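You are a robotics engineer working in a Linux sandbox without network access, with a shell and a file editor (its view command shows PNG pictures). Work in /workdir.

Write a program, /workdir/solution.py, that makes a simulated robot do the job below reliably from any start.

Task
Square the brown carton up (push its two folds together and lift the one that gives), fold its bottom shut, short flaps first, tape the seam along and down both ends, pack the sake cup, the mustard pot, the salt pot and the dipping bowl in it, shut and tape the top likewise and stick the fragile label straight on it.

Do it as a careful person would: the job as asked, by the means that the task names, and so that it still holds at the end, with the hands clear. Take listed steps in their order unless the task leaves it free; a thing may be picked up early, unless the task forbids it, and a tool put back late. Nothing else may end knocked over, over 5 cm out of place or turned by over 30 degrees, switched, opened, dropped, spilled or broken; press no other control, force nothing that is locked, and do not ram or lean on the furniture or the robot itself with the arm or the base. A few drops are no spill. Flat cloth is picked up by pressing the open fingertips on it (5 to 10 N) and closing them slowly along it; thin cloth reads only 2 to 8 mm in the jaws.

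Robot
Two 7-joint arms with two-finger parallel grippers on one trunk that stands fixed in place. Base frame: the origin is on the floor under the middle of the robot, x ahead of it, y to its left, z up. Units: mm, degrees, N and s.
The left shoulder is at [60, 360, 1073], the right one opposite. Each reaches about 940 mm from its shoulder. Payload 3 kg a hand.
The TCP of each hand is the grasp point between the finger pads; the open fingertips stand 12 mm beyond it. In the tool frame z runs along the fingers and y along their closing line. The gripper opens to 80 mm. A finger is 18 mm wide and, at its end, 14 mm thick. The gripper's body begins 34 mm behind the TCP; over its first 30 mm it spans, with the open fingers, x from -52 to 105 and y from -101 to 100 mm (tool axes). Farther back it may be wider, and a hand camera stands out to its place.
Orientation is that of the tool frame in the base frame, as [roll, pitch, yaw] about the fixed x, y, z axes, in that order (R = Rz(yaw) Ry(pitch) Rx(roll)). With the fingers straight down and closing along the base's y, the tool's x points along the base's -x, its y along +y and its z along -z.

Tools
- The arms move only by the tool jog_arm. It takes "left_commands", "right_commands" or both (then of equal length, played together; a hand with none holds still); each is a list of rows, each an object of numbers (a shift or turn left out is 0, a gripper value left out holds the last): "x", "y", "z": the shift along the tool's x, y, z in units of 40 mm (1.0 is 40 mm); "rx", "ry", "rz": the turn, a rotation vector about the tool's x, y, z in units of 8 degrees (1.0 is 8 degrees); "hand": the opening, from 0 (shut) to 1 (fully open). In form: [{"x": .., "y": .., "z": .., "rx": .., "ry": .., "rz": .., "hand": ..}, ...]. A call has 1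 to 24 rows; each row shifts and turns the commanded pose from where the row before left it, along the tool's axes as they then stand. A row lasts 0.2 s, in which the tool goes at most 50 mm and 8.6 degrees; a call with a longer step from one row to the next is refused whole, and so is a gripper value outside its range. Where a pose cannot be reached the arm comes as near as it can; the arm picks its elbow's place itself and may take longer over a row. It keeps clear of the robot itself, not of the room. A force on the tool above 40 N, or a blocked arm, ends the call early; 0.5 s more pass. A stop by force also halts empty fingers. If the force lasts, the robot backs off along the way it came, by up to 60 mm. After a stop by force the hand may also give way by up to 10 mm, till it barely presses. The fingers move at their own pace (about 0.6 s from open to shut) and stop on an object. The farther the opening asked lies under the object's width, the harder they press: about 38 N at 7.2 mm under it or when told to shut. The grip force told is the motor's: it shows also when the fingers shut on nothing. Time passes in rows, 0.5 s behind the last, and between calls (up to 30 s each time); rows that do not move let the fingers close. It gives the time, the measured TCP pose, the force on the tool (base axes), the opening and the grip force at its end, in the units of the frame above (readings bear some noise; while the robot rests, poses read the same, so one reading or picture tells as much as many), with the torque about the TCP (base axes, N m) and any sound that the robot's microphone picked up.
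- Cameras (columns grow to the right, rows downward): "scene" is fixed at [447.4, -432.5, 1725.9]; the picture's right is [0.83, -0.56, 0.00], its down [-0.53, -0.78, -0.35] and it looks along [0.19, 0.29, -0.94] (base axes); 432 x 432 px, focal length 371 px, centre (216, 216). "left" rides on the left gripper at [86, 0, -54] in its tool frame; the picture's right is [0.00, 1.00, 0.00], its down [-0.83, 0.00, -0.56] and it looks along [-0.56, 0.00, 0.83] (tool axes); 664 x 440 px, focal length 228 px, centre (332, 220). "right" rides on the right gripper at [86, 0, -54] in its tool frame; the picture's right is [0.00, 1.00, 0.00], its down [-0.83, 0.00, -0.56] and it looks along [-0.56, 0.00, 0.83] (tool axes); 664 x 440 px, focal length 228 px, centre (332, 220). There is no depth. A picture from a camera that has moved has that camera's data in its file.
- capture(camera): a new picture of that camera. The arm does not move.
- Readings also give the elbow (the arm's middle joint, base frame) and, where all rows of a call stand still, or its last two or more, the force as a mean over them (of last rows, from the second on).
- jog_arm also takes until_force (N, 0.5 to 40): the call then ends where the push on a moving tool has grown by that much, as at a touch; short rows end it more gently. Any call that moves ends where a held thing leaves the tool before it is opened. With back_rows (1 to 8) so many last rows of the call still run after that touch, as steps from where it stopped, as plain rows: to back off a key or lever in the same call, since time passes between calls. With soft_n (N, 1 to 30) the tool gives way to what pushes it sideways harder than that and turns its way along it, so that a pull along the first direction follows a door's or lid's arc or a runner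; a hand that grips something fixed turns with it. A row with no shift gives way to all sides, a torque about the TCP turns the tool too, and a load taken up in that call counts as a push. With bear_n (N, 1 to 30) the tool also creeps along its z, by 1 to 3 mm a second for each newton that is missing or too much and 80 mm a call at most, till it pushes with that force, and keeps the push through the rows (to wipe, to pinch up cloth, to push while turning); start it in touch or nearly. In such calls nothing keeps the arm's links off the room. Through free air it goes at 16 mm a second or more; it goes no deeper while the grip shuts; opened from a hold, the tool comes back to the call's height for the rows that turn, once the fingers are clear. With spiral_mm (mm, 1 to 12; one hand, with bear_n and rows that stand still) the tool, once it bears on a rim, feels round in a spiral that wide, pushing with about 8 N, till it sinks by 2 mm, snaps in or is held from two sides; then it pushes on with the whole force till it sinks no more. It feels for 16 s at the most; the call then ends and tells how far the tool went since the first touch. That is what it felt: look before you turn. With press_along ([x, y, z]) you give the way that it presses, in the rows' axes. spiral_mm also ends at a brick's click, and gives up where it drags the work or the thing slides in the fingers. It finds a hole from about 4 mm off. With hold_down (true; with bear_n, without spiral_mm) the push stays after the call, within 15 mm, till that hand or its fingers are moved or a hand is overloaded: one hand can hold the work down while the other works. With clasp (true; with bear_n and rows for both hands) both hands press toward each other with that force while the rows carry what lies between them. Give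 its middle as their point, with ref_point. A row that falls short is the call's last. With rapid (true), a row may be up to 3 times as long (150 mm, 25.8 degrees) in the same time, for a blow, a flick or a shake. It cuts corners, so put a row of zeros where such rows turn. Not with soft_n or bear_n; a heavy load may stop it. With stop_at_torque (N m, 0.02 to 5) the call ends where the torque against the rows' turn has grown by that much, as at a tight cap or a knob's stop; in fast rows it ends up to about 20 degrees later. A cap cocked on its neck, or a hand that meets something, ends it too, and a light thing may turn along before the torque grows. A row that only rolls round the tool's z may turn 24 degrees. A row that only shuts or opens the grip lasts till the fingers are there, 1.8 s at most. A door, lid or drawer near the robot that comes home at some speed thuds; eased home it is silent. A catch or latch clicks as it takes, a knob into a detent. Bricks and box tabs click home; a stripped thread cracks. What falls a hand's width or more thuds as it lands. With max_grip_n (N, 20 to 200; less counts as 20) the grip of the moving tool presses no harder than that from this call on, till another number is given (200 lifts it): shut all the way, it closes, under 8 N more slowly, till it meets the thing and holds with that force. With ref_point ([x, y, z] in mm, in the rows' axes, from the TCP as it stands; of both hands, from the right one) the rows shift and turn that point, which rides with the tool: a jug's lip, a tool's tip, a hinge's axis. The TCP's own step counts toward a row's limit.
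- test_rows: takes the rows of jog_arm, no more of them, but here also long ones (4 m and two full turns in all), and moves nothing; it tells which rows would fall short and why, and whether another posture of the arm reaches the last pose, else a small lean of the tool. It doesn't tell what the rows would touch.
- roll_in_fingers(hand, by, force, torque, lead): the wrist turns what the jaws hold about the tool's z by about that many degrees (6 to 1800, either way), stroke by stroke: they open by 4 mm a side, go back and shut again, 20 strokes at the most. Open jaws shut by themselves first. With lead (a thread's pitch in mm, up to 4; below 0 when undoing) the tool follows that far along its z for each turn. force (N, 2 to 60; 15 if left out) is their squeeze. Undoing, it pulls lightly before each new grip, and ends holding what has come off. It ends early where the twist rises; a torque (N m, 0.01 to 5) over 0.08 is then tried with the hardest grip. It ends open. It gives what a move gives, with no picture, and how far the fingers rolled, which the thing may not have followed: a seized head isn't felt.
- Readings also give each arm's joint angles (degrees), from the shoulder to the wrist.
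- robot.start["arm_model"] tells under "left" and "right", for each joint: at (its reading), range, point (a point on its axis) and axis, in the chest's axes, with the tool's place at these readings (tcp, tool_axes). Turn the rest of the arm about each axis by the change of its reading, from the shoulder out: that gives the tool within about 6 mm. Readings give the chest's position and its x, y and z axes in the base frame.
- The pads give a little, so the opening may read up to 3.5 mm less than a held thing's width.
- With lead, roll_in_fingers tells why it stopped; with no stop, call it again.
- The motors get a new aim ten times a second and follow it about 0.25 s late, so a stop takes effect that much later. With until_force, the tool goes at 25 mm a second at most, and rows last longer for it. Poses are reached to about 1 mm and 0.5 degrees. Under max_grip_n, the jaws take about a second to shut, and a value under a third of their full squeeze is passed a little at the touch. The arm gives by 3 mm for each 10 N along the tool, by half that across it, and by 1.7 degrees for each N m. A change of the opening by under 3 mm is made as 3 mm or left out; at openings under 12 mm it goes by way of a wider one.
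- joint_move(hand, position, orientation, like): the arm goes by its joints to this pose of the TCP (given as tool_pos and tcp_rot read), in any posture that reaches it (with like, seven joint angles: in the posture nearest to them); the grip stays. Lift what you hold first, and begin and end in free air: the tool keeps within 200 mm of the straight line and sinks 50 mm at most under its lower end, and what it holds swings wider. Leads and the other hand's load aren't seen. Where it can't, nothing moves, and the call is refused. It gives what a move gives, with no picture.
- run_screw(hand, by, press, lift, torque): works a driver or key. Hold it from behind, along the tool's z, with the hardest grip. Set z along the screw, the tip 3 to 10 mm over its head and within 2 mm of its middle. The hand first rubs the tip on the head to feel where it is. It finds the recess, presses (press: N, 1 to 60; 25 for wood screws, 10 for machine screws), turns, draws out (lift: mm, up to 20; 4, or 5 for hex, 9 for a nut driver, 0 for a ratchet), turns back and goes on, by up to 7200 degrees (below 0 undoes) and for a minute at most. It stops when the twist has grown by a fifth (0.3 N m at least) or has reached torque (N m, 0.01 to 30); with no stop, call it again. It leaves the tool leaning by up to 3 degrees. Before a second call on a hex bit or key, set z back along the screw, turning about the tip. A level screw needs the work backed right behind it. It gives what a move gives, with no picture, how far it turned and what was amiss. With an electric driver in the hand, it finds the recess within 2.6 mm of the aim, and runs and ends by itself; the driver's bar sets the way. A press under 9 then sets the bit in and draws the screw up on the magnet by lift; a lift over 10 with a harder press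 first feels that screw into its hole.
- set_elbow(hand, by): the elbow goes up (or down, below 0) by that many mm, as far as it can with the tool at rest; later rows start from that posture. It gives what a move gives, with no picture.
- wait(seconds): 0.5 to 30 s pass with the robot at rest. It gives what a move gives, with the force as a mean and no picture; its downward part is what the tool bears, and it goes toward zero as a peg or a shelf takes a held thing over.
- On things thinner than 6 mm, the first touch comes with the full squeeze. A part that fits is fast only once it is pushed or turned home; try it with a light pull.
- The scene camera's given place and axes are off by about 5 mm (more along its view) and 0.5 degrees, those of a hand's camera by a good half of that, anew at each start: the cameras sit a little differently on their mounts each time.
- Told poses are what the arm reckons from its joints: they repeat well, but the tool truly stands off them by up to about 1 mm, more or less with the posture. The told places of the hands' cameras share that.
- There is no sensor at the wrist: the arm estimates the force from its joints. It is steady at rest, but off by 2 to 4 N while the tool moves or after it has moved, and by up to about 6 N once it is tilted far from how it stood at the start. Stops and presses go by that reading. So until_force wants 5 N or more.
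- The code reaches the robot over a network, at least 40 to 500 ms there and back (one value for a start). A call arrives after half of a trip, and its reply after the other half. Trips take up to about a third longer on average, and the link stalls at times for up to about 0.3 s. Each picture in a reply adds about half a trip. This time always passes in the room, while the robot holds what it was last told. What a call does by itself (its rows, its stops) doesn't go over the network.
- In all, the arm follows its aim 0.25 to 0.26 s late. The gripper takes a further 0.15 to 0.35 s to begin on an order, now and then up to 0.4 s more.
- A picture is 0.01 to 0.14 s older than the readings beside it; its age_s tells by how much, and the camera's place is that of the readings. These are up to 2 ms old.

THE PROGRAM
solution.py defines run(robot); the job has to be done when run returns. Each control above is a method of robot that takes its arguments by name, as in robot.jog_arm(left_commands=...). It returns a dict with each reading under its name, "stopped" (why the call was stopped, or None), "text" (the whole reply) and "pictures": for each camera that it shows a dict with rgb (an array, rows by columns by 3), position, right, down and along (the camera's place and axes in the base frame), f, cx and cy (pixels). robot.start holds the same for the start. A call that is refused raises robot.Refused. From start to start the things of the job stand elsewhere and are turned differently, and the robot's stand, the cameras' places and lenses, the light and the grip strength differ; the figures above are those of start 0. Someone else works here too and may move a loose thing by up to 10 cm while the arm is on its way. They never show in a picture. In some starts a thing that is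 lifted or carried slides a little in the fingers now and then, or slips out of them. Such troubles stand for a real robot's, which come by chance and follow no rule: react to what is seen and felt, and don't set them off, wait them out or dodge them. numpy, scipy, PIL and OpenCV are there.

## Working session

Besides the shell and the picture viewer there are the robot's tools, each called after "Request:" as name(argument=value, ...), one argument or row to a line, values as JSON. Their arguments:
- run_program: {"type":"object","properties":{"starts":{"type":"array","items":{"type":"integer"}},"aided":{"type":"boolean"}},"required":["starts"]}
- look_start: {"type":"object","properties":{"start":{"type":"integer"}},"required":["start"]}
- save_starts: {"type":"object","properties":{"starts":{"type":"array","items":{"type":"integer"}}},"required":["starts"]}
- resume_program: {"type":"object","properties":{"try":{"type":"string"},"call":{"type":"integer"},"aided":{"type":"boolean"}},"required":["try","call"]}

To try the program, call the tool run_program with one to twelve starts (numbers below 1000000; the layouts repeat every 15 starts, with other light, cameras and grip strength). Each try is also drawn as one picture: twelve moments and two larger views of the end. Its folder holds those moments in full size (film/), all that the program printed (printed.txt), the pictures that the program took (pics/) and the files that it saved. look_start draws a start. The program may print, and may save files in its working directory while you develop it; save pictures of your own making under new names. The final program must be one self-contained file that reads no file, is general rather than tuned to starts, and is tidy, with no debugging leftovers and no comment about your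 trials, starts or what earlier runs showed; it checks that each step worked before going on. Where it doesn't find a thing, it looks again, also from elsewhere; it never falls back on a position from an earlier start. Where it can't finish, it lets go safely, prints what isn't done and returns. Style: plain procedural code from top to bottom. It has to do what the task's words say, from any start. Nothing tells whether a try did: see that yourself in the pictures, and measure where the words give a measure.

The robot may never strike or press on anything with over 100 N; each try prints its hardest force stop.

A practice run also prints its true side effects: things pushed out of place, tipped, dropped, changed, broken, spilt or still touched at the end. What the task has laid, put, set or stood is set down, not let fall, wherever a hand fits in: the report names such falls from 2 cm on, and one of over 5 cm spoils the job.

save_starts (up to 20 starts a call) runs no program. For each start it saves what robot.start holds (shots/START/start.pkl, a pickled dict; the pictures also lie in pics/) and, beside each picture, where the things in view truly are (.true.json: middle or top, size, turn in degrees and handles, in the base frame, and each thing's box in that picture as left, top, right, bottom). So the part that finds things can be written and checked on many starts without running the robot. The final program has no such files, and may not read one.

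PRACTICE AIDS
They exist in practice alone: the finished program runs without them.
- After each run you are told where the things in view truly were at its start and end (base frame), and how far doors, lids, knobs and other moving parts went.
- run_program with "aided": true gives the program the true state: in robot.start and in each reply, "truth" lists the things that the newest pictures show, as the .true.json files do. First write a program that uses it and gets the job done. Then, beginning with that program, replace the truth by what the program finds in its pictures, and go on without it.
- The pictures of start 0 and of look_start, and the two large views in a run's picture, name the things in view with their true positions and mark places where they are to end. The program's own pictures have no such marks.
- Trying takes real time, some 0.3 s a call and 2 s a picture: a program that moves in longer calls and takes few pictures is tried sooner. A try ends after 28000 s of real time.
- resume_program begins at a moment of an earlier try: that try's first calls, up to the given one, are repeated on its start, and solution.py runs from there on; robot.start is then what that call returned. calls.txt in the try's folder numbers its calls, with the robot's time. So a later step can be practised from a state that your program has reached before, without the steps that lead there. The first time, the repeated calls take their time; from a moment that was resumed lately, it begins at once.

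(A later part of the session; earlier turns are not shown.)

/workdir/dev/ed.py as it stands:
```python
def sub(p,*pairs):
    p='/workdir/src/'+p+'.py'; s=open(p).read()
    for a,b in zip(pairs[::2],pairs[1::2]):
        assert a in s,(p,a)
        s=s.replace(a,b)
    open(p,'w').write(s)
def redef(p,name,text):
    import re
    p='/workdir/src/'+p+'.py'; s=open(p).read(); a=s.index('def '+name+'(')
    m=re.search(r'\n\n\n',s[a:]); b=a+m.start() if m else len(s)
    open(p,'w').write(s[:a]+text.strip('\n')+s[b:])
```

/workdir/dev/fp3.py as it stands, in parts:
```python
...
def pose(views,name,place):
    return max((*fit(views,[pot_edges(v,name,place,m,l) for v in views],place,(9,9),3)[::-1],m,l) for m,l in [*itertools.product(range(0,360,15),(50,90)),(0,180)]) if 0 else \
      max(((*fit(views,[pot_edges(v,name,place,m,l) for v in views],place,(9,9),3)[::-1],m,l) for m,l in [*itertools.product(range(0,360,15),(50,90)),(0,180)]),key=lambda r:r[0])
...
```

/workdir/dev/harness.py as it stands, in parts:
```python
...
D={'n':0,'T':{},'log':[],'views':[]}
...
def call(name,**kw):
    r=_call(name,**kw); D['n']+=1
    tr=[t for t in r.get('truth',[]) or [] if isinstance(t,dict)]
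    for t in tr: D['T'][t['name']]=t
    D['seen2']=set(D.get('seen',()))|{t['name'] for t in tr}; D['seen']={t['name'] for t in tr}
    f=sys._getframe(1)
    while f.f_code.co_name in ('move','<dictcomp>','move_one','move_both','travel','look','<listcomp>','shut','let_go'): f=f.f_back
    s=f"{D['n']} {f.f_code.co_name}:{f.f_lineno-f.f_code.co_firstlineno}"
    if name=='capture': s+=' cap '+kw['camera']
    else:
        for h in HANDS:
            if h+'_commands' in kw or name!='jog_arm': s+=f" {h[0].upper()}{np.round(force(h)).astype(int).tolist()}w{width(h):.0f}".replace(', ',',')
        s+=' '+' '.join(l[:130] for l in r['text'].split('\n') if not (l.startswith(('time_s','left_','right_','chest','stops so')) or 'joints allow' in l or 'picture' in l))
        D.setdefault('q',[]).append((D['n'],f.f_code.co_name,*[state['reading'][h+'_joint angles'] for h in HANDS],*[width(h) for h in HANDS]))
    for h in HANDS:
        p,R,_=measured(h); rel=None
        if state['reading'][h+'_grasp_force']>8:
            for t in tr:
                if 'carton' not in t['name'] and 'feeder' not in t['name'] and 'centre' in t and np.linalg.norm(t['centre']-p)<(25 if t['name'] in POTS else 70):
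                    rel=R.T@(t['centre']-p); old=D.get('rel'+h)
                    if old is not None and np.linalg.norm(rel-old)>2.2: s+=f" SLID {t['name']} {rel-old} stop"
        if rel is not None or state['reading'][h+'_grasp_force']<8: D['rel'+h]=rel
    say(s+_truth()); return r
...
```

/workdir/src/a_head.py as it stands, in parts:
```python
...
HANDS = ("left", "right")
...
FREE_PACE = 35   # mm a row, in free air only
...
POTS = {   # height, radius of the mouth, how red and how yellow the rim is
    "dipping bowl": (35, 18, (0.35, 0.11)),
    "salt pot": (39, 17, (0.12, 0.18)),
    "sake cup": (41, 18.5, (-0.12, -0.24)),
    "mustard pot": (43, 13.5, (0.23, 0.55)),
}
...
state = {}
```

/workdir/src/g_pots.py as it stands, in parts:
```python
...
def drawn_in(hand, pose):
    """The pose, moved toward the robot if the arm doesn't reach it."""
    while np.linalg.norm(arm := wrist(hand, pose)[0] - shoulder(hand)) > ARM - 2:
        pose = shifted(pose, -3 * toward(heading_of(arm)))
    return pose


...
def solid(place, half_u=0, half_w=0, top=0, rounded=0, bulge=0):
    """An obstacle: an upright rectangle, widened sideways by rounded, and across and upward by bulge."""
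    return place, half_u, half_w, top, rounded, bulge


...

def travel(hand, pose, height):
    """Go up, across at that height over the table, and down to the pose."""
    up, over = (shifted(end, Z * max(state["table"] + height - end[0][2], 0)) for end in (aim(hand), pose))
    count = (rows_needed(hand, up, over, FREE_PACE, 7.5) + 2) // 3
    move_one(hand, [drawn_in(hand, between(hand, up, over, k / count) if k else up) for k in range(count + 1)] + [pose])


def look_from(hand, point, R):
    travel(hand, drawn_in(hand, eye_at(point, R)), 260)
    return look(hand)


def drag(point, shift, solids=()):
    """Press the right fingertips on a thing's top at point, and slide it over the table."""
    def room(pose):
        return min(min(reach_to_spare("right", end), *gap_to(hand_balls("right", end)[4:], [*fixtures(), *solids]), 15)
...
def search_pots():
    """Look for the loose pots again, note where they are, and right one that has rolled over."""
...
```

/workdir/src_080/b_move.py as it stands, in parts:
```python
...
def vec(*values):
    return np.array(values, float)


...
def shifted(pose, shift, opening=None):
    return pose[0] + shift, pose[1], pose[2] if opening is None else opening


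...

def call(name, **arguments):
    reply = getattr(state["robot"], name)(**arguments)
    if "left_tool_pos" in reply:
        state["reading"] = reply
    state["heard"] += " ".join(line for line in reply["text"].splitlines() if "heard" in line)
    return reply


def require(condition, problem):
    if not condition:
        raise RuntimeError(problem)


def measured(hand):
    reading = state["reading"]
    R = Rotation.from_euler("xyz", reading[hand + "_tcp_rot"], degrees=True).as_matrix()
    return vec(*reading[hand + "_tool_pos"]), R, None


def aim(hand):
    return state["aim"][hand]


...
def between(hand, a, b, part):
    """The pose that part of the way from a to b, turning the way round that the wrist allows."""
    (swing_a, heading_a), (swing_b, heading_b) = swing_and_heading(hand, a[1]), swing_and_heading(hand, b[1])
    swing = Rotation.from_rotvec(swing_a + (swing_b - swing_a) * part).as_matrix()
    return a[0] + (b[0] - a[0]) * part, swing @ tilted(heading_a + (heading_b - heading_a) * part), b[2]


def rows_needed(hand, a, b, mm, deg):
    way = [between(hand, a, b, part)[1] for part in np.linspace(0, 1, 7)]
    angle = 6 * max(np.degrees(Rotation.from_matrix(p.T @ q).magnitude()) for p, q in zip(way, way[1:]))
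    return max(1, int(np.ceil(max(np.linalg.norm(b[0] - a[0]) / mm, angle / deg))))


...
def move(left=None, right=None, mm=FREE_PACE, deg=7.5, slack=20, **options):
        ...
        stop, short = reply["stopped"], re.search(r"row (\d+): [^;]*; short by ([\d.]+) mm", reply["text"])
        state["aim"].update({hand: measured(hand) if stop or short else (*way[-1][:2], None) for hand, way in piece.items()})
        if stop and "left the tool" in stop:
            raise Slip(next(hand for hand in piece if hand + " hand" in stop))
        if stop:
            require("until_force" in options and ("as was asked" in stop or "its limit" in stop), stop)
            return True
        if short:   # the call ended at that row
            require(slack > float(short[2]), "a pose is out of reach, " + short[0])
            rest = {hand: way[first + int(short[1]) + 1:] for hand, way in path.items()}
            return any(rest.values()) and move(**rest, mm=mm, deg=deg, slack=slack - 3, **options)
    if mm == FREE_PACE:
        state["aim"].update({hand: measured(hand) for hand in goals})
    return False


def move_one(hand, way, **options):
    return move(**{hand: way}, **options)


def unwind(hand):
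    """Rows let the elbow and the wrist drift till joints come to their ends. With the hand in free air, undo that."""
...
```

```bash
cd /workdir; cat src/h_box.py
```

```text
# ---------------------------------------------------------------- squaring the carton up

def within_reach(flat):
    """Where the flat carton has to lie for the left hand to reach its left fold."""
    way = (shoulder("left") - local(flat, -195, 0, 0)) * (1, 1, 0)
    return flat + unit(way) * max(np.linalg.norm(way) - 755, 0)


def lying_spot():
    return vec(660, np.clip(state["gun"][1] + 225, -240, -165), -25)


def carton_way():
    """The parts of the table that the carton and the fingers pass over till it stands."""
    flat, near, lying = state["box"], within_reach(state["box"]), lying_spot()
    parts = np.linspace(0, 1, 6)
    return ([solid(flat + (near - flat) * part, 181, 127, rounded=8) for part in parts]
            + [solid(near + (lying - near) * part, 80, 127, rounded=12) for part in parts]
            + [solid(near, 222, 100, rounded=6), solid(lying, 112, 127, rounded=12), solid((*WORK_SPOT, 0), rounded=150)])


def locate_flat():
    for shift in (-70, -130):
        view = look_from("right", on_table(state["box"], 330) + X * shift, tilted(180, 20))
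        flat = find_flat([view], state["box"], (110, 110, 20), 0)
        if flat is not None:
            moved = np.linalg.norm(flat[:3] - state["box"])
            state["box"] = flat[:3]
            return moved
    raise RuntimeError("the flat carton can't be seen")


def make_room():
    """Clear the pots out of the carton's way and draw it within reach of both hands."""
    for _ in range(5):
        clear_pots(carton_way())
        stand_aside("left")
        if locate_flat() > 10:
            continue
        flat, near = state["box"], within_reach(state["box"])
        if np.linalg.norm(near - flat) < 12:
            return
        drag(local(flat, 0, 0, 10), near - flat)
        state["box"] = near
    raise RuntimeError("the flat carton could not be brought within reach")


def at_folds(place, front, side, squeeze=1, left_tilt=0, right_tilt=0):
    """Both hands' poses against the two folds, while the lower walls rise at these angles from their shared edge."""
    u, edge = toward(place[2]), local(place, 0, 0, BOARD)
    inward = u * cos((side - front) / 2) + Z * sin((side - front) / 2)
    corner = BOARD * sin((front + side) / 2)
    left = edge + (Z * sin(front) - u * cos(front)) * 2 * HALF_LENGTH + inward * (0.75 * squeeze - corner)
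    right = edge + (Z * sin(side) + u * cos(side)) * 2 * HALF_WIDTH - inward * (0.25 * squeeze - corner)
    left_axes, right_axes = tilted(place[2] + 180, -left_tilt), tilted(place[2], -right_tilt)
    return (left - left_axes @ vec(-9, 0, 9), left_axes, 50), (right - right_axes @ vec(-9, 0, 4), right_axes, 50)


def move_both(pairs, **options):
    return move(*map(list, zip(*pairs)), **options)


def feel_table(hand):
    """Touch the table under the upright fingers and tell its height."""
    require(move_one(hand, shifted(aim(hand), -Z * 14), mm=1, until_force=6), "the fingers don't feel the table")
    height = measured(hand)[0][2] - 12
    move_one(hand, shifted(aim(hand), Z * 3))
    return height


def square_up():
    """Push the folds together, lift the left one, overbend the creases so that they stay, and lay the tube down."""
    flat, lying = state["box"], lying_spot()
    edge, middle, end = (vec(*local(place, u, 0, 0)[:2], place[2]) for place, u in ((flat, 30), (lying, 30), (lying, 105)))
    for hand, pose in zip(HANDS[::-1], at_folds(edge + toward(edge[2]) * 5, 0, 2, -26)[::-1]):
        travel(hand, shifted(pose, Z * 30), 200)
    move(*[shifted(aim(hand), -Z * 24) for hand in HANDS], mm=8)
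    heights = [feel_table(hand) for hand in HANDS]
    require(max(abs(height - state["table"]) for height in heights) < 5, "a hand came down on the carton")
    state["table"] = np.mean(heights)
    move(*at_folds(edge, 0, 2, -20), mm=10)
    move(*at_folds(edge, 0, 2, 26), mm=4)
    rising = [(5, 2, 26), (12, 2, 24), (18, 4, 16), (22, 12, 6), (27, 22, 3), (35, 35, 2, 15, 5), (45, 45, 1, 25, 10)]
    move_both([at_folds(edge, *shape) for shape in rising], mm=9, deg=4)
    move_both([at_folds(edge + (middle - edge) * k / 6, 45, 45, 1, 25, 10) for k in range(1, 7)], mm=9, deg=4)
    move_both([at_folds(middle, *shape) for shape in ((52, 52, 1, 28, 15), (58, 58, 1, 30, 18), (67, 67, 1, 30, 20))], mm=9, deg=4)
    call("wait", seconds=30)
    lowering = [(0, 56, 56, 28, 15), (0.1, 46, 56, 28, 10), (0.3, 35, 66, 30, 5), (0.5, 25, 75, 30, 0), (0.75, 14, 85, 30, 0), (1, 6, 91, 30, 0)]
    for part, front, side, *tilts in lowering:
        move(*at_folds(middle + (end - middle) * part, front, side, 1, *tilts), mm=9, deg=4)
    u = toward(lying[2])
    move(shifted(aim("left"), -u * 20), shifted(aim("right"), u * 25), mm=2)
    move([shifted(aim("left"), -u * 40 + Z * 10), shifted(aim("left"), -u * 50 + Z * 230)], shifted(aim("right"), u * 20 + Z * 80), mm=20)
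    state["box"] = lying


def stand_up():
    """Take the lying tube by its upper near flap and stand it on its top flaps, bottom up."""
    def upended(part):
        point = on_table(grip + (local(goal, 40, 76.75, 0) - grip) * part, 223 * sin(90 * part) + level * cos(90 * part) + 5)
        return tips_at(point, turn(Z, (ACROSS - place[2]) * part) @ turn(u, -90 * part) @ R)

    goal, roof = vec(*WORK_SPOT, ACROSS), outline(rectangle(-106, 106, -127, 127, 157), 12, (4, 4, 2))
    for attempt in range(4):
        views = look_from_stations(state["box"] + (40 - 20 * attempt, 0, 0))
        place, score = fit(views, roof, state["box"], (110, 110, 16, 10) if attempt else (70, 50, 8, 10), 5)
        if score < 0.4:
            continue
        u, w = toward(place[2]), toward(place[2] + 90)
        level, R = 155.25 + place[3], axes(w, Z)
        grip = local(place, 40, -97.5, level)
        stand_aside("left")
        move(right=[(grip - w * 60 + Z * 120, tilted(place[2] - 90, -10), 60), tips_at(grip - w * 50, R)])
        move(right=tips_at(grip, R), mm=15)
        if 2 < shut("right", 30) < 6:
            with suppress(Slip):
                move(right=[upended(part) for part in np.linspace(0, 1, 13)], mm=15, deg=5)
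                move(right=shifted(upended(1), -Z * 7), mm=2, until_force=6)
        done = np.degrees(np.arcsin(np.clip(-aim("right")[1][2, 2], 0, 1))) / 90
        let_go("right", 40)
        move(right=shifted(aim("right"), -60 * aim("right")[1][:, 2]), mm=15)
        if done > 0.65:
            state["box"] = place[:3] + (goal - place[:3]) * done
            return
    raise RuntimeError("the squared carton could not be stood up")


# ---------------------------------------------------------------- flaps

def turn_box(shape, side, goal):
    """Slide the carton to a place by the flap on one side (given as a heading from the seam)."""
    base, short, long = shape
    depth, hinge, splay = (HALF_WIDTH, WALL + BOARD, -long / 2) if side else (HALF_LENGTH, WALL, -short / 2)

    def pinch(place, out=47, opening=None):
        n = toward(place[2] + side)
        flap = n * sin(splay) + Z * cos(splay)
        point = on_table(place, base + hinge) + n * (depth + BOARD / 2) + flap * out
        return tips_at(point, axes(-flap, n if side else -n), opening)

    for _ in range(4):
        start = locate_box(*shape)
        if (abs(start - goal) < (15, 15, 7)).all():
            return
        stand_aside("left")
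        move(right=pinch(start, 110, 80))
        move(right=pinch(start), mm=12)
        if 2 < shut("right", 30) < 6:
            with suppress(Slip):
                move(right=[shifted(pinch(start + (goal - start) * part), Z) for part in np.linspace(0, 1, 8)], mm=15, deg=5)
            done = min(np.linspace(0, 1, 21), key=lambda part: np.linalg.norm(pinch(start + (goal - start) * part)[0] - aim("right")[0]))
            state["box"] = start + (goal - start) * done
        let_go("right", 80)
        move(right=pinch(state["box"], 110), mm=15)
    raise RuntimeError("the carton could not be turned")


def fold_short_flaps(base, start, end):
    """Plough both short flaps in with one finger each, and hold them far past level, since they spring back.
    False if they jam."""
    def plough(angle, away=0, up=0):
        radius, stand_off = np.interp(angle, (0, 50), (50, 36)), BOARD + 14 * max(cos(angle + 25), 0)
        poses = []
        for side in (-1, 1):
            R = turn(toward(state["box"][2] + 90), 25 * side) @ tilted(state["box"][2] - 90)
            pad = on_box(side * (HALF_LENGTH - radius * sin(angle) + stand_off * cos(angle) + away), 0,
                         base + WALL + radius * cos(angle) + stand_off * sin(angle) + up)
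            poses.append(tips_at(pad - R[:, 1] * side * 40, R, 80))
        return poses

    move_both([plough(start, 25, 80), plough(start, 25)])
    if move_both([plough(angle) for angle in np.linspace(start, 36, 5)], mm=5, until_force=14):
        move_both([plough(start, 25), plough(start, 25, 80)], mm=12)
        return False
    move_both([plough(angle) for angle in np.linspace(48, end, 10)], mm=6)
    call("wait", seconds=25)
    move_both([plough(130), plough(110), plough(85), plough(60), plough(40, 0, 100)], mm=12)
    return True


def long_plough(base, side, angle, away=0, up=0):
    radius, stand_off = np.interp(angle, (0, 90), (56, 50)), BOARD + 9 * abs(sin(angle - 52))
    point = on_box(0, side * (HALF_WIDTH - radius * sin(angle) + stand_off * cos(angle) + away),
                   base + WALL + BOARD + radius * cos(angle) + stand_off * sin(angle) + up)
    return tips_at(point, tilted(state["box"][2] + 90 * side, -38), 70)


def fold_long_flaps(base, start, hands):
    """Plough the long flaps on these hands' sides shut, and hold them there."""
    sides = {hand: 1 if hand == "left" else -1 for hand in hands}
    move(**{hand: [long_plough(base, side, start, 50, 80), long_plough(base, side, start, 35)] for hand, side in sides.items()})
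    move(**{hand: [long_plough(base, side, angle) for angle in np.linspace(start, 96, 10)] for hand, side in sides.items()}, mm=6, deg=4)


def fold_long_flaps_over_pots():
    """Over the pots the short flaps can't be overbent. They would jam the first long flap unless they are held down."""
    press = tips_at(on_box(0, 55, WALL - 5), tilted(state["box"][2] + 90), 72)
    move([shifted(press, Z * 110), shifted(press, Z * 40)], long_plough(0, -1, -45, 50, 80))
    move(left=press, mm=6)
    fold_long_flaps(0, -45, ["right"])
    move(left=shifted(press, Z * 90), mm=15)
    fold_long_flaps(0, -60, ["left"])


def hold_seam(base):
    """The left hand takes over both long flaps, astride the seam at its near end."""
    def astride(angle):
        point = on_box(-60, 62 - 62 * sin(angle) + BOARD * cos(angle), base + WALL + BOARD + 62 * cos(angle) + BOARD * sin(angle))
        return tips_at(point, tilted(state["box"][2] + 130, -38), 20, edge=9)

    call("wait", seconds=15)
    move(left=[long_plough(base, 1, 70), long_plough(base, 1, 40), astride(35)], mm=10, deg=4)
    move(left=[astride(angle) for angle in (55, 70, 80, 90, 95)], mm=6, deg=4)
    move(right=[long_plough(base, -1, 96, 40, 30), long_plough(base, -1, 96, 160, 90)], mm=20)


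def splay_flaps(heading, depth, hinge, angle):
    """Bend two opposite top flaps outward; heading points to the left hand's one."""
    def push(bend, up=0):
        radius, stand_off = np.interp(bend, (0, 90), (54, 50)), 9 * abs(cos(bend - 15))
        middle = on_table(state["box"], hinge + radius * cos(bend) + stand_off * sin(bend) + up)
        return [tips_at(middle + toward(way) * (depth + radius * sin(bend) - stand_off * cos(bend)), tilted(way, -15), 64)
                for way in (heading, heading + 180)]

    move_both([push(40, 110), push(-8, 45)])
    move_both([push(bend) for bend in np.linspace(-8, angle, 7)], mm=7)
    move_both([push(angle * 0.7), push(angle * 0.4), push(12), push(12, 60), push(40, 110)], mm=12)


def turn_over():
    """Clasp the carton by its long walls and roll it end over end in two quarter turns, setting it down between."""
    def clasp(u, z, roll, dip, gap):
        poses, rolled = [], turn(toward(state["box"][2] + 90), roll)
        for side in (1, -1):
            R = tilted(state["box"][2] + 90 * side, dip - 90)
            poses.append(tips_at(on_box(u, side * (HALF_WIDTH + BOARD + gap + 9 * abs(sin(dip))), z), rolled @ R, 60))
        return poses

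    move_both([clasp(-45, 250, 0, 50, 50), clasp(-45, 150, 0, 12, 20)])
    move(*clasp(-45, 150, 0, 12, -4), mm=5)
    move(*clasp(-45, 160, 0, 10, -4), mm=5)
    state["box"] = vec(*WORK_SPOT, -6)
    move_both([clasp(-45, 200, 0, 0, -4), clasp(-30, 235, 20, 0, -4), clasp(0, 235, 70, 0, -4),
               clasp(15, 200, 90, 0, -4), clasp(15, 165, 90, 0, -4)], mm=10, deg=5)
    move(*clasp(15, 152, 90, 0, -4), mm=3)
    move_both([clasp(15, 152, 90, 0, 15), clasp(-45, 152, 90, 0, 15)], mm=10)
    move(*clasp(-45, 152, 90, 0, -4), mm=5)
    move_both([clasp(-45, 180, 90, 0, -4), clasp(-30, 195, 110, 0, -4), clasp(0, 195, 150, 0, -4),
               clasp(20, 165, 180, 0, -4), clasp(20, 125, 180, -13, -4), clasp(20, 102, 180, -14, -4)], mm=10, deg=5)
    move(*clasp(20, 88, 180, -14, -4), mm=3)
    move_both([clasp(20, 90, 180, -14, 12), clasp(10, 150, 180, -25, 45), clasp(-10, 280, 180, -25, 80)], mm=15)
    state["box"] = state["box"] - toward(state["box"][2]) * 25
```

```bash
cd /workdir; cat src/i_tape.py
```

```text
# ---------------------------------------------------------------- tape

def gun_grip(place, lift=0):
    return local(place, GUN_GRIP, -17, 29 + lift), tilted(place[2] + 180, GUN_TILT), None


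def tail_grip(place, side=1):
    """A hold of the end of the gun's handle, from which it can swing."""
    return local(place, -130, -17 * side, 29), tilted(90 + (place[2] - 90) % 180), None


def shut_box():
    return solid(state["box"], HALF_LENGTH + BOARD, HALF_WIDTH + BOARD, SKIRT + HEIGHT)


def gun_room(pose):
    """The room that the right hand, opened for the handle, has there from the paper roll and from the carton."""
    return [gap_to(hand_balls("right", shifted(pose, 0, 56)), [thing]).min() for thing in (fixtures()[-1], shut_box())]


def grippable(place, spare, grip=gun_grip):
    """The nearest place at which the hand gets at the gun's handle with that much to spare."""
    while np.linalg.norm(wrist("right", grip(place))[0] - shoulder("right")) > ARM - spare:
        place = place - X * 2
    while gun_room(grip(place))[1] < spare - 3:
        place = place - Y * 2
    while gun_room(grip(place))[0] < spare - 3:
        place = place + Y * 2
    return place


def grip_handle(pose):
    travel("right", shifted(pose, Z * 45, 56), 220)
    return not move(right=pose, mm=8, until_force=12) and 19 < shut("right", 200) < 25


def locate_gun():
    for shift in (-130, -190):
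        view = look_from("right", on_table(state["gun"], 300) + X * shift, tilted(180, 8))
        place = find_gun([view], state["gun"], (110, 110, 40))
        if place is not None:
            if np.linalg.norm((place - state["gun"])[:2]) > 35:   # someone else has given it a new place
                state["gun home"] = place
            state["gun"] = place
            return place
    raise RuntimeError("the tape gun can't be seen")


def right_gun(place, side):
    """Lift the gun by its tail till it hangs, and lay it down between carton and paper roll, hub up and nose ahead."""
    grip, nose = tail_grip(place, side), on_table((850, (state["box"][1] - 50 + state["rolls"][1]) / 2), 29)
    R = turn(Z, 90 - 90 * side - place[2]) @ grip[1]
    arc = [(nose - X * 285 * cos(a) + Z * 268 * sin(a), turn(Y, -a / 2) @ R, None) for a in range(90, -1, -10)]
    if grip_handle(grip):
        hanging = [between("right", shifted(grip, Z * 300), shifted(arc[0], Z * 30), part) for part in np.linspace(0, 1, 6)]
        with suppress(Slip):
            move(right=[drawn_in("right", pose) for pose in hanging] + arc, mm=12, deg=6)
    let_go("right", 56)


def recover_gun():
    """Find the gun after it has slipped out of the fingers, and bring it to lie so that it can be taken again."""
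    let_go("right", 56)
    for attempt in range(8):
        views = [look_from("right", on_table((x, y), 380 + 5 * attempt), tilted(*way))
                 for x, y, *way in ((800, -420, 350, 30), (700, -470, 180, 28), (560, -420, 180, 15))]
        for side in (1, -1):
            place = find_gun(views, (750, -430, 35), (240, 260, 180), side)
            if place is not None:
                break
        else:
            continue
        handy = side > 0 and -100 < place[2] < 170
        grip, state["gun"] = gun_grip if handy else lambda at: tail_grip(at, side), place
        if (grippable(place, 3, grip) != place).any():
            drag(local(place, 36, 9.5 * side, 57), grippable(place, 20, grip) - place, [shut_box()])
        elif handy:
            return
        else:
            right_gun(place, side)
    raise RuntimeError("the tape gun fell and could not be got back")


def drag_gun(goal):
    """Slide the gun over the table: by the end of its handle if the hand has room there, else by its hub."""
    grip, shift = tail_grip(state["gun"]), (goal - state["gun"]) * (1, 1, 0)
    if min(reach_to_spare("right", grip), *gun_room(grip), *gun_room(shifted(grip, shift))) < 3:
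        drag(local(state["gun"], 36, 9.5, 57), shift)
    else:
        if grip_handle(grip):
            with suppress(Slip):
                move(right=shifted(aim("right"), shift), mm=8)
        let_go("right", 56)
    state["gun"] = goal


def lay_gun(place, slowly_from=12):
    move(right=gun_grip(place, slowly_from), mm=20)
    move(right=gun_grip(place, -6), mm=2, until_force=9)
    let_go("right", 56)
    move(right=gun_grip(place, 150), mm=20)
    state["gun"] = place


def take_gun():
    """Grip the gun's handle and lift it, anew if it slides in the fingers. Gives the place to put it back in."""
    def handle_pixels():
        shade = shades(look("right"), 1.5)[280:380, 200:460]
        return shade[..., 1] - shade[..., 2] > 0.3

    for attempt in range(8):
        place = locate_gun()
        if (grippable(place, 3) != place).any():
            drag_gun(grippable(place, 12))
        elif not grip_handle(gun_grip(place)):
            let_go("right", 56)
        else:
            rest, before = grippable(state["gun home"], 8), handle_pixels()
            state["taken at"]["right"] = gun_grip(rest)
            lift = 150 if abs(place[2] - rest[2]) < 30 else 210   # to swing round, it has to clear the carton
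            way = [between("right", gun_grip(place, lift), gun_grip(rest, lift), part) for part in (0, 0.5, 1)]
            move(right=[drawn_in("right", pose) for pose in way], mm=10)
            if attempt > 2 or (before != handle_pixels()).sum() < 0.25 * before.sum():
                return rest
            lay_gun(rest, 70)
    raise RuntimeError("the tape gun could not be picked up")


def return_gun():
    for _ in range(3):
        if np.linalg.norm((locate_gun() - state["gun home"])[:2]) < 30:
            return
        drag_gun(state["gun home"] + (state["gun"] - state["gun home"]) * 0.15)
    raise RuntimeError("the tape gun isn't back in its place")


def gun_at(u, z, lean, w=0):
    """The pose that has the gun's roller at (u, w, z) of the carton, its handle leaning toward the robot."""
    along = toward(state["box"][2])
    nose, back = along * sin(lean) - Z * cos(lean), along * cos(lean) + Z * sin(lean)
    R = axes(np.cross(back, nose), back) @ turn(Y, GUN_TILT)
    return on_box(u, w, z) - nose * (143 - GUN_GRIP) + back * 33, R, None


def feel_wall(us, z, lean):
    """Edge the roller through these u till the tape is heard to take on an end of the carton, or that end is felt.
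    Gives the u at which it bears lightly, or None."""
    way, pushes, state["heard"] = np.sign(us[-1] - us[0]), [], ""
    for u in us:
        move(right=gun_at(u, z, lean), mm=3)
        pushes.append(-way * force("right") @ toward(state["box"][2]))
        if "rip" in state["heard"] or len(pushes) > 2 and pushes[-1] - min(pushes[1:]) > 5.5:
            return u + way
    return None


def begin_strip(top):
    """Roll the tape up the far end and to the middle of the seam. Gives the u of that end as the roller felt it and
    the roller's height, or None if the tape didn't take."""
    move(right=[gun_at(150, top + 30, 5), gun_at(135, top - 45, 5)], mm=25, deg=6)
    weight = force("right")[2]
    wall = feel_wall(range(131, 99, -2), top - 45, 5)
    if wall is None:
        move(right=gun_at(150, top - 45, 5), mm=10)
        return None
    end = wall - 6
    move(right=gun_at(wall, top, 5), mm=5)
    move(right=[gun_at(end + 7 * cos(a), top + 7 * sin(a), 5 + a / 9) for a in (30, 60, 90)] + [gun_at(end - 20, top + 7, 15)], mm=3)
    level = top + 7
    while force("right")[2] - weight < 11 and level > top - 2:
        level -= 1
        move(right=gun_at(end - 20, level, 15), mm=3)
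    move(right=gun_at(0, level, 15), mm=6)
    if "rip" in state["heard"] and "snap" not in state["heard"]:
        return end, level
    move(right=gun_at(0, top + 40, 5), mm=10)
    return None


def end_strip(top, far_end, level):
    """Roll the tape on and down the near end, and tip the gun till its blade cuts. False if it broke before."""
    end = far_end - 2 * (HALF_LENGTH + BOARD)
    move(right=[gun_at(u, level - 1, lean) for u, lean in ((-40, 30), (-80, 45), (end, 55))], mm=10, deg=3)
    corner = [gun_at(end - off, top + up, lean) for off, up, lean in ((5, 5.5, 62), (10, 3, 69), (17, -2, 76), (17, -9, 76))]
    move(shifted(aim("left"), -Z * 4), corner, mm=4)
    whole = "snap" not in state["heard"]
    wall = feel_wall(end + np.arange(-16, 6, 1.2), top - 9, 76) or end + 5
    move(right=gun_at(wall + 1.5, top - 48, 76), mm=3)
    move(right=[gun_at(wall + 0.5, top - 48, lean) for lean in range(70, 39, -5)], mm=6)
    move(right=[gun_at(-160, top - 48, 37), gun_at(-160, top + 40, 20)], mm=10)
    return whole


def taped(top):
    """Look at the carton from both ends: does the tape run along the seam and down both of them?"""
    views, end = [], HALF_LENGTH + BOARD
    for hand, side in zip(HANDS, (-1, 1)):
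        views.append(look_from(hand, on_box(230 * side, 0, top + 140), tilted(state["box"][2] + 90 - 90 * side)))
        travel(hand, station(hand, state["box"]), 260)

    def orange(view, u, z):
        shade = sample(view, vec(*[on_box(u, w, z) for w in (-10, 0, 10, -50, -40, 40, 50)]), 1.5)
        return np.median(shade[:3, 1:3].sum(1)) - np.median(shade[3:, 1:3].sum(1)) > 0.12

    return (all(orange(views[0], u, top) or orange(views[1], u, top) for u in range(-90, 91, 30))
            and all(orange(view, side * end, top - depth) for view, side in zip(views, (-1, 1)) for depth in (15, 35)))


def hold_beside_seam(top):
    press = tips_at(on_box(0, 50, top - 7), tilted(state["box"][2] + 90, -42), 70, edge=9)
    move(left=shifted(aim("left"), Z * 15), mm=5)
    move(left=[shifted(aim("left"), Z * 50 + toward(state["box"][2] + 90) * 80), shifted(press, Z * 30)], mm=20)
    move(left=press, mm=5)


def lay_strip(top):
    """While the left hand holds the carton, tape it from its far end to its near end, and lay the gun down.
    True if the tape went on in one piece."""
    rest = take_gun()
    halfway = between("right", gun_grip(rest, 250), gun_at(60, top + 40, 5, -170), 0.5)
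    move(right=[halfway, gun_at(150, top + 30, 5, -150)], mm=25, deg=6)
    begun, whole = begin_strip(top) or begin_strip(top), False
    if begun:
        hold_beside_seam(top)
        whole = end_strip(top, *begun)
    else:
        move(right=gun_at(150, top + 40, 5), mm=10)
    move(right=[gun_at(-40, top + 40, 5, -170), halfway, gun_grip(rest, 150)], mm=25, deg=6)
    lay_gun(rest)
    return whole


def tape_seam(base):
    for attempt in range(8):
        try:
            whole = lay_strip(base + HEIGHT)
        except Slip:
            recover_gun()
            continue
        move(left=shifted(aim("left"), Z * 80 + toward(state["box"][2] + 90) * 40), mm=20)
        locate_box(base, 90, 90)
        if (whole or attempt > 1) and taped(base + HEIGHT):
            return
        fold_long_flaps(base, 20, HANDS)
        hold_seam(base)
    raise RuntimeError("the tape doesn't cover the seam and both ends")
```

```bash
cd /workdir/dev; cat > e29.py <<'EOF'
from ed import *
sub('b_move','''def call(name''','''class OutOfReach(RuntimeError):
    """An arm fell short of its pose."""


def call(name''','''            require(slack > float(short[2]), "a pose is out of reach, " + short[0])
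''','''            if float(short[2]) >= slack:
                raise OutOfReach(short[0])
''')
redef('g_pots','travel','''def travel(hand, pose, height):
    """Go up, across at that height over the table, and down to the pose. A wrist that winds up on the way is unwound."""
    def go():
        up, over = (shifted(end, Z * max(state["table"] + height - end[0][2], 0)) for end in (aim(hand), pose))
        count = (rows_needed(hand, up, over, FREE_PACE, 7.5) + 2) // 3
        move_one(hand, [drawn_in(hand, between(hand, up, over, k / count) if k else up) for k in range(count + 1)] + [pose])

    try:
        go()
    except OutOfReach:
        if aim(hand)[0][2] < state["table"] + 140:
            raise
        unwind(hand)
        go()
''')
EOF
python e29.py; cat > x_flip.py <<'EOF'

def flip():
    state['aim']={h:measured(h) for h in HANDS}
    state['pots']={n:vec(0,0,0) for n in POTS}
    state['keep out'],state['standing']=[solid(state['box'],181,127,30)],[]
    search_pots()
    print([D['T'][n]['tilt'] for n in POTS])
STEPS=[flip]
EOF
./build from=082_start14:tipping:flip add=x_flip.py
```

```text
resume 082_start14 call 13
built 1768
```

Request:
resume_program(
  try="082_start14",
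  call=87,
  aided=true,
)

```text
start 14: the program ran to its end; ended at 321 s after 31 calls; force stops 0; side effects: none; picture: runs/083_start14/film.png
truly, at the start (base frame, mm): brown carton middle [762.0, -235.0, 742.0], turned -84.0 degrees; sake cup middle [676.0, -17.0, 760.0], turned 65.0 degrees; brown carton inside top [718.0, -240.0, 818.0], turned -84.0 degrees; mustard pot middle [789.0, -9.0, 761.0], turned 163.0 degrees; salt pot middle [754.0, 163.0, 759.0], turned -166.0 degrees; dipping bowl middle [722.0, 70.0, 757.0], turned 177.0 degrees; fragile label middle [892.0, 91.0, 815.0], turned -109.0 degrees; brown carton back bottom flap middle [691.0, -394.0, 751.0], turned to 0.0 degrees (shut 90.0, open 0.0); brown carton front bottom flap middle [674.0, -245.0, 742.0], turned to 0.0 degrees (shut 90.0, open 0.0); brown carton left bottom flap middle [674.0, -215.0, 748.0], turned to 0.0 degrees (shut 90.0, open 0.0); label feeder middle [916.0, 83.0, 777.0], turned -109.0 degrees; brown carton back wall middle [779.0, -384.0, 751.0], turned to 178.0 degrees (shut 90.0, open 0.0); brown carton left wall middle [759.0, -205.0, 748.0], turned to 2.0 degrees (shut 90.0, open 0.0); brown carton back top flap middle [867.0, -374.0, 751.0], turned to 0.0 degrees (shut 90.0, open 0.0)
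truly, at the end (base frame, mm): brown carton middle [762.0, -235.0, 742.0], turned -84.0 degrees; sake cup middle [640.0, 25.0, 760.0], turned 65.0 degrees; brown carton inside top [718.0, -240.0, 818.0], turned -84.0 degrees; mustard pot middle [734.0, -33.0, 761.0], turned 89.0 degrees; salt pot middle [754.0, 163.0, 759.0], turned -166.0 degrees; dipping bowl middle [722.0, 70.0, 757.0], turned 177.0 degrees; fragile label middle [892.0, 91.0, 815.0], turned -109.0 degrees; label feeder middle [916.0, 83.0, 777.0], turned -109.0 degrees; brown carton back bottom flap middle [691.0, -394.0, 751.0], turned to 0.0 degrees (shut 90.0, open 0.0); brown carton left wall middle [759.0, -205.0, 748.0], turned to 2.0 degrees (shut 90.0, open 0.0); brown carton left bottom flap middle [674.0, -215.0, 748.0], turned to 0.0 degrees (shut 90.0, open 0.0); brown carton left top flap middle [843.0, -196.0, 748.0], turned to 0.0 degrees (shut 90.0, open 0.0); brown carton front bottom flap middle [674.0, -245.0, 742.0], turned to 0.0 degrees (shut 90.0, open 0.0); brown carton front top flap middle [850.0, -225.0, 742.0], turned to 0.0 degrees (shut 90.0, open 0.0); brown carton back wall middle [779.0, -384.0, 751.0], turned to 178.0 degrees (shut 90.0, open 0.0)
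truly, parts that move: brown carton back bottom flap turns from 90 (shut) to 0 (open) degrees: 0 at the start, 0 to 0 on the way, 0 at the end; brown carton front bottom flap turns from 90 (shut) to 0 (open) degrees: 0 at the start, 0 to 0 on the way, 0 at the end; brown carton left bottom flap turns from 90 (shut) to 0 (open) degrees: 0 at the start, 0 to 0 on the way, 0 at the end; brown carton back wall turns from 90 (shut) to 0 (open) degrees: 178 at the start, 178 to 178 on the way, 178 at the end; brown carton left wall turns from 90 (shut) to 0 (open) degrees: 2 at the start, 2 to 2 on the way, 2 at the end; brown carton back top flap turns from 90 (shut) to 0 (open) degrees: 0 at the start, 0 to 0 on the way, 0 at the end; brown carton front top flap turns from 90 (shut) to 0 (open) degrees: 0 at the start, 0 to 0 on the way, 0 at the end; brown carton left top flap turns from 90 (shut) to 0 (open) degrees: 0 at the start, 0 to 0 on the way, 0 at the end
[0, 0, 0, 0]
OK to flip 44
```

```bash
cd /workdir/dev; C=1 N=45 W=150 ./lg 083_start14 "^1[34] "; ./build add=x_tip2.py
```

```text
14 go:3 R[1,1,-1]w80 right hand out of reach, row 16 (row 16: joint 5, 6 at its end (1 is at the shoulder); short by C[762,-235,742]/-84/0 lw=2 bowl[7
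15 go:3 R[0,0,-1]w80 right hand out of reach, row 1 (row 1: joint 5, 6 at its end (1 is at the shoulder); short by 6. leaf[1057,-265,873]/-90
16 go:3 R[0,0,-3]w80 right hand out of reach, row 1 (row 1: joint 5, 6 at its end (1 is at the shoulder); short by 5.
17 go:3 R[0,-1,-2]w80 right hand out of reach, row 1 (row 1: joint 5, 6 at its end (1 is at the shoulder); short by 11
find_pot ['dipping bowl'] -> [723.2 70. 0. ]
find_pot ['salt pot'] -> [754.2 163.2 0. ]
find_pot ['sake cup'] -> [639.8 24.8 0. ]
find_pot ['mustard pot'] -> None
find_fallen_pot ['mustard pot'] -> (([778. , -11.6, 0. ]), ([-0.9, -0.5, 0. ]))
31 grip_pot:6 L[-2,2,2]w53 must[762,-20,826]t90
32 go:3 L[-2,1,1]w53 must[731,-36,889]t9
33 go:3 L[-1,1,4]w53 must[728,-38,829]t8
34 put_pot:2 L[0,2,1]w53 must[737,-35,776]t8
35 put_pot:3 L[-1,1,3]w53 must[738,-35,768]t8
36 leave_pot:1 L[-1,2,3]w70 must[734,-33,761]
right_pot ['mustard pot'] -> None
find_pot ['dipping bowl'] -> [722.8 70. 0. ]
find_pot ['salt pot'] -> [754.2 163. 0. ]
find_pot ['sake cup'] -> [640. 24.8 0. ]
find_pot ['mustard pot'] -> [733.8 -33.2 0. ]
built 1791
```

```bash
cd /workdir/dev; sed -i "s/'move_both','travel',/'move_both','travel','go',/" harness.py; ./build add=x_tip2.py
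```

```text
built 1791
```

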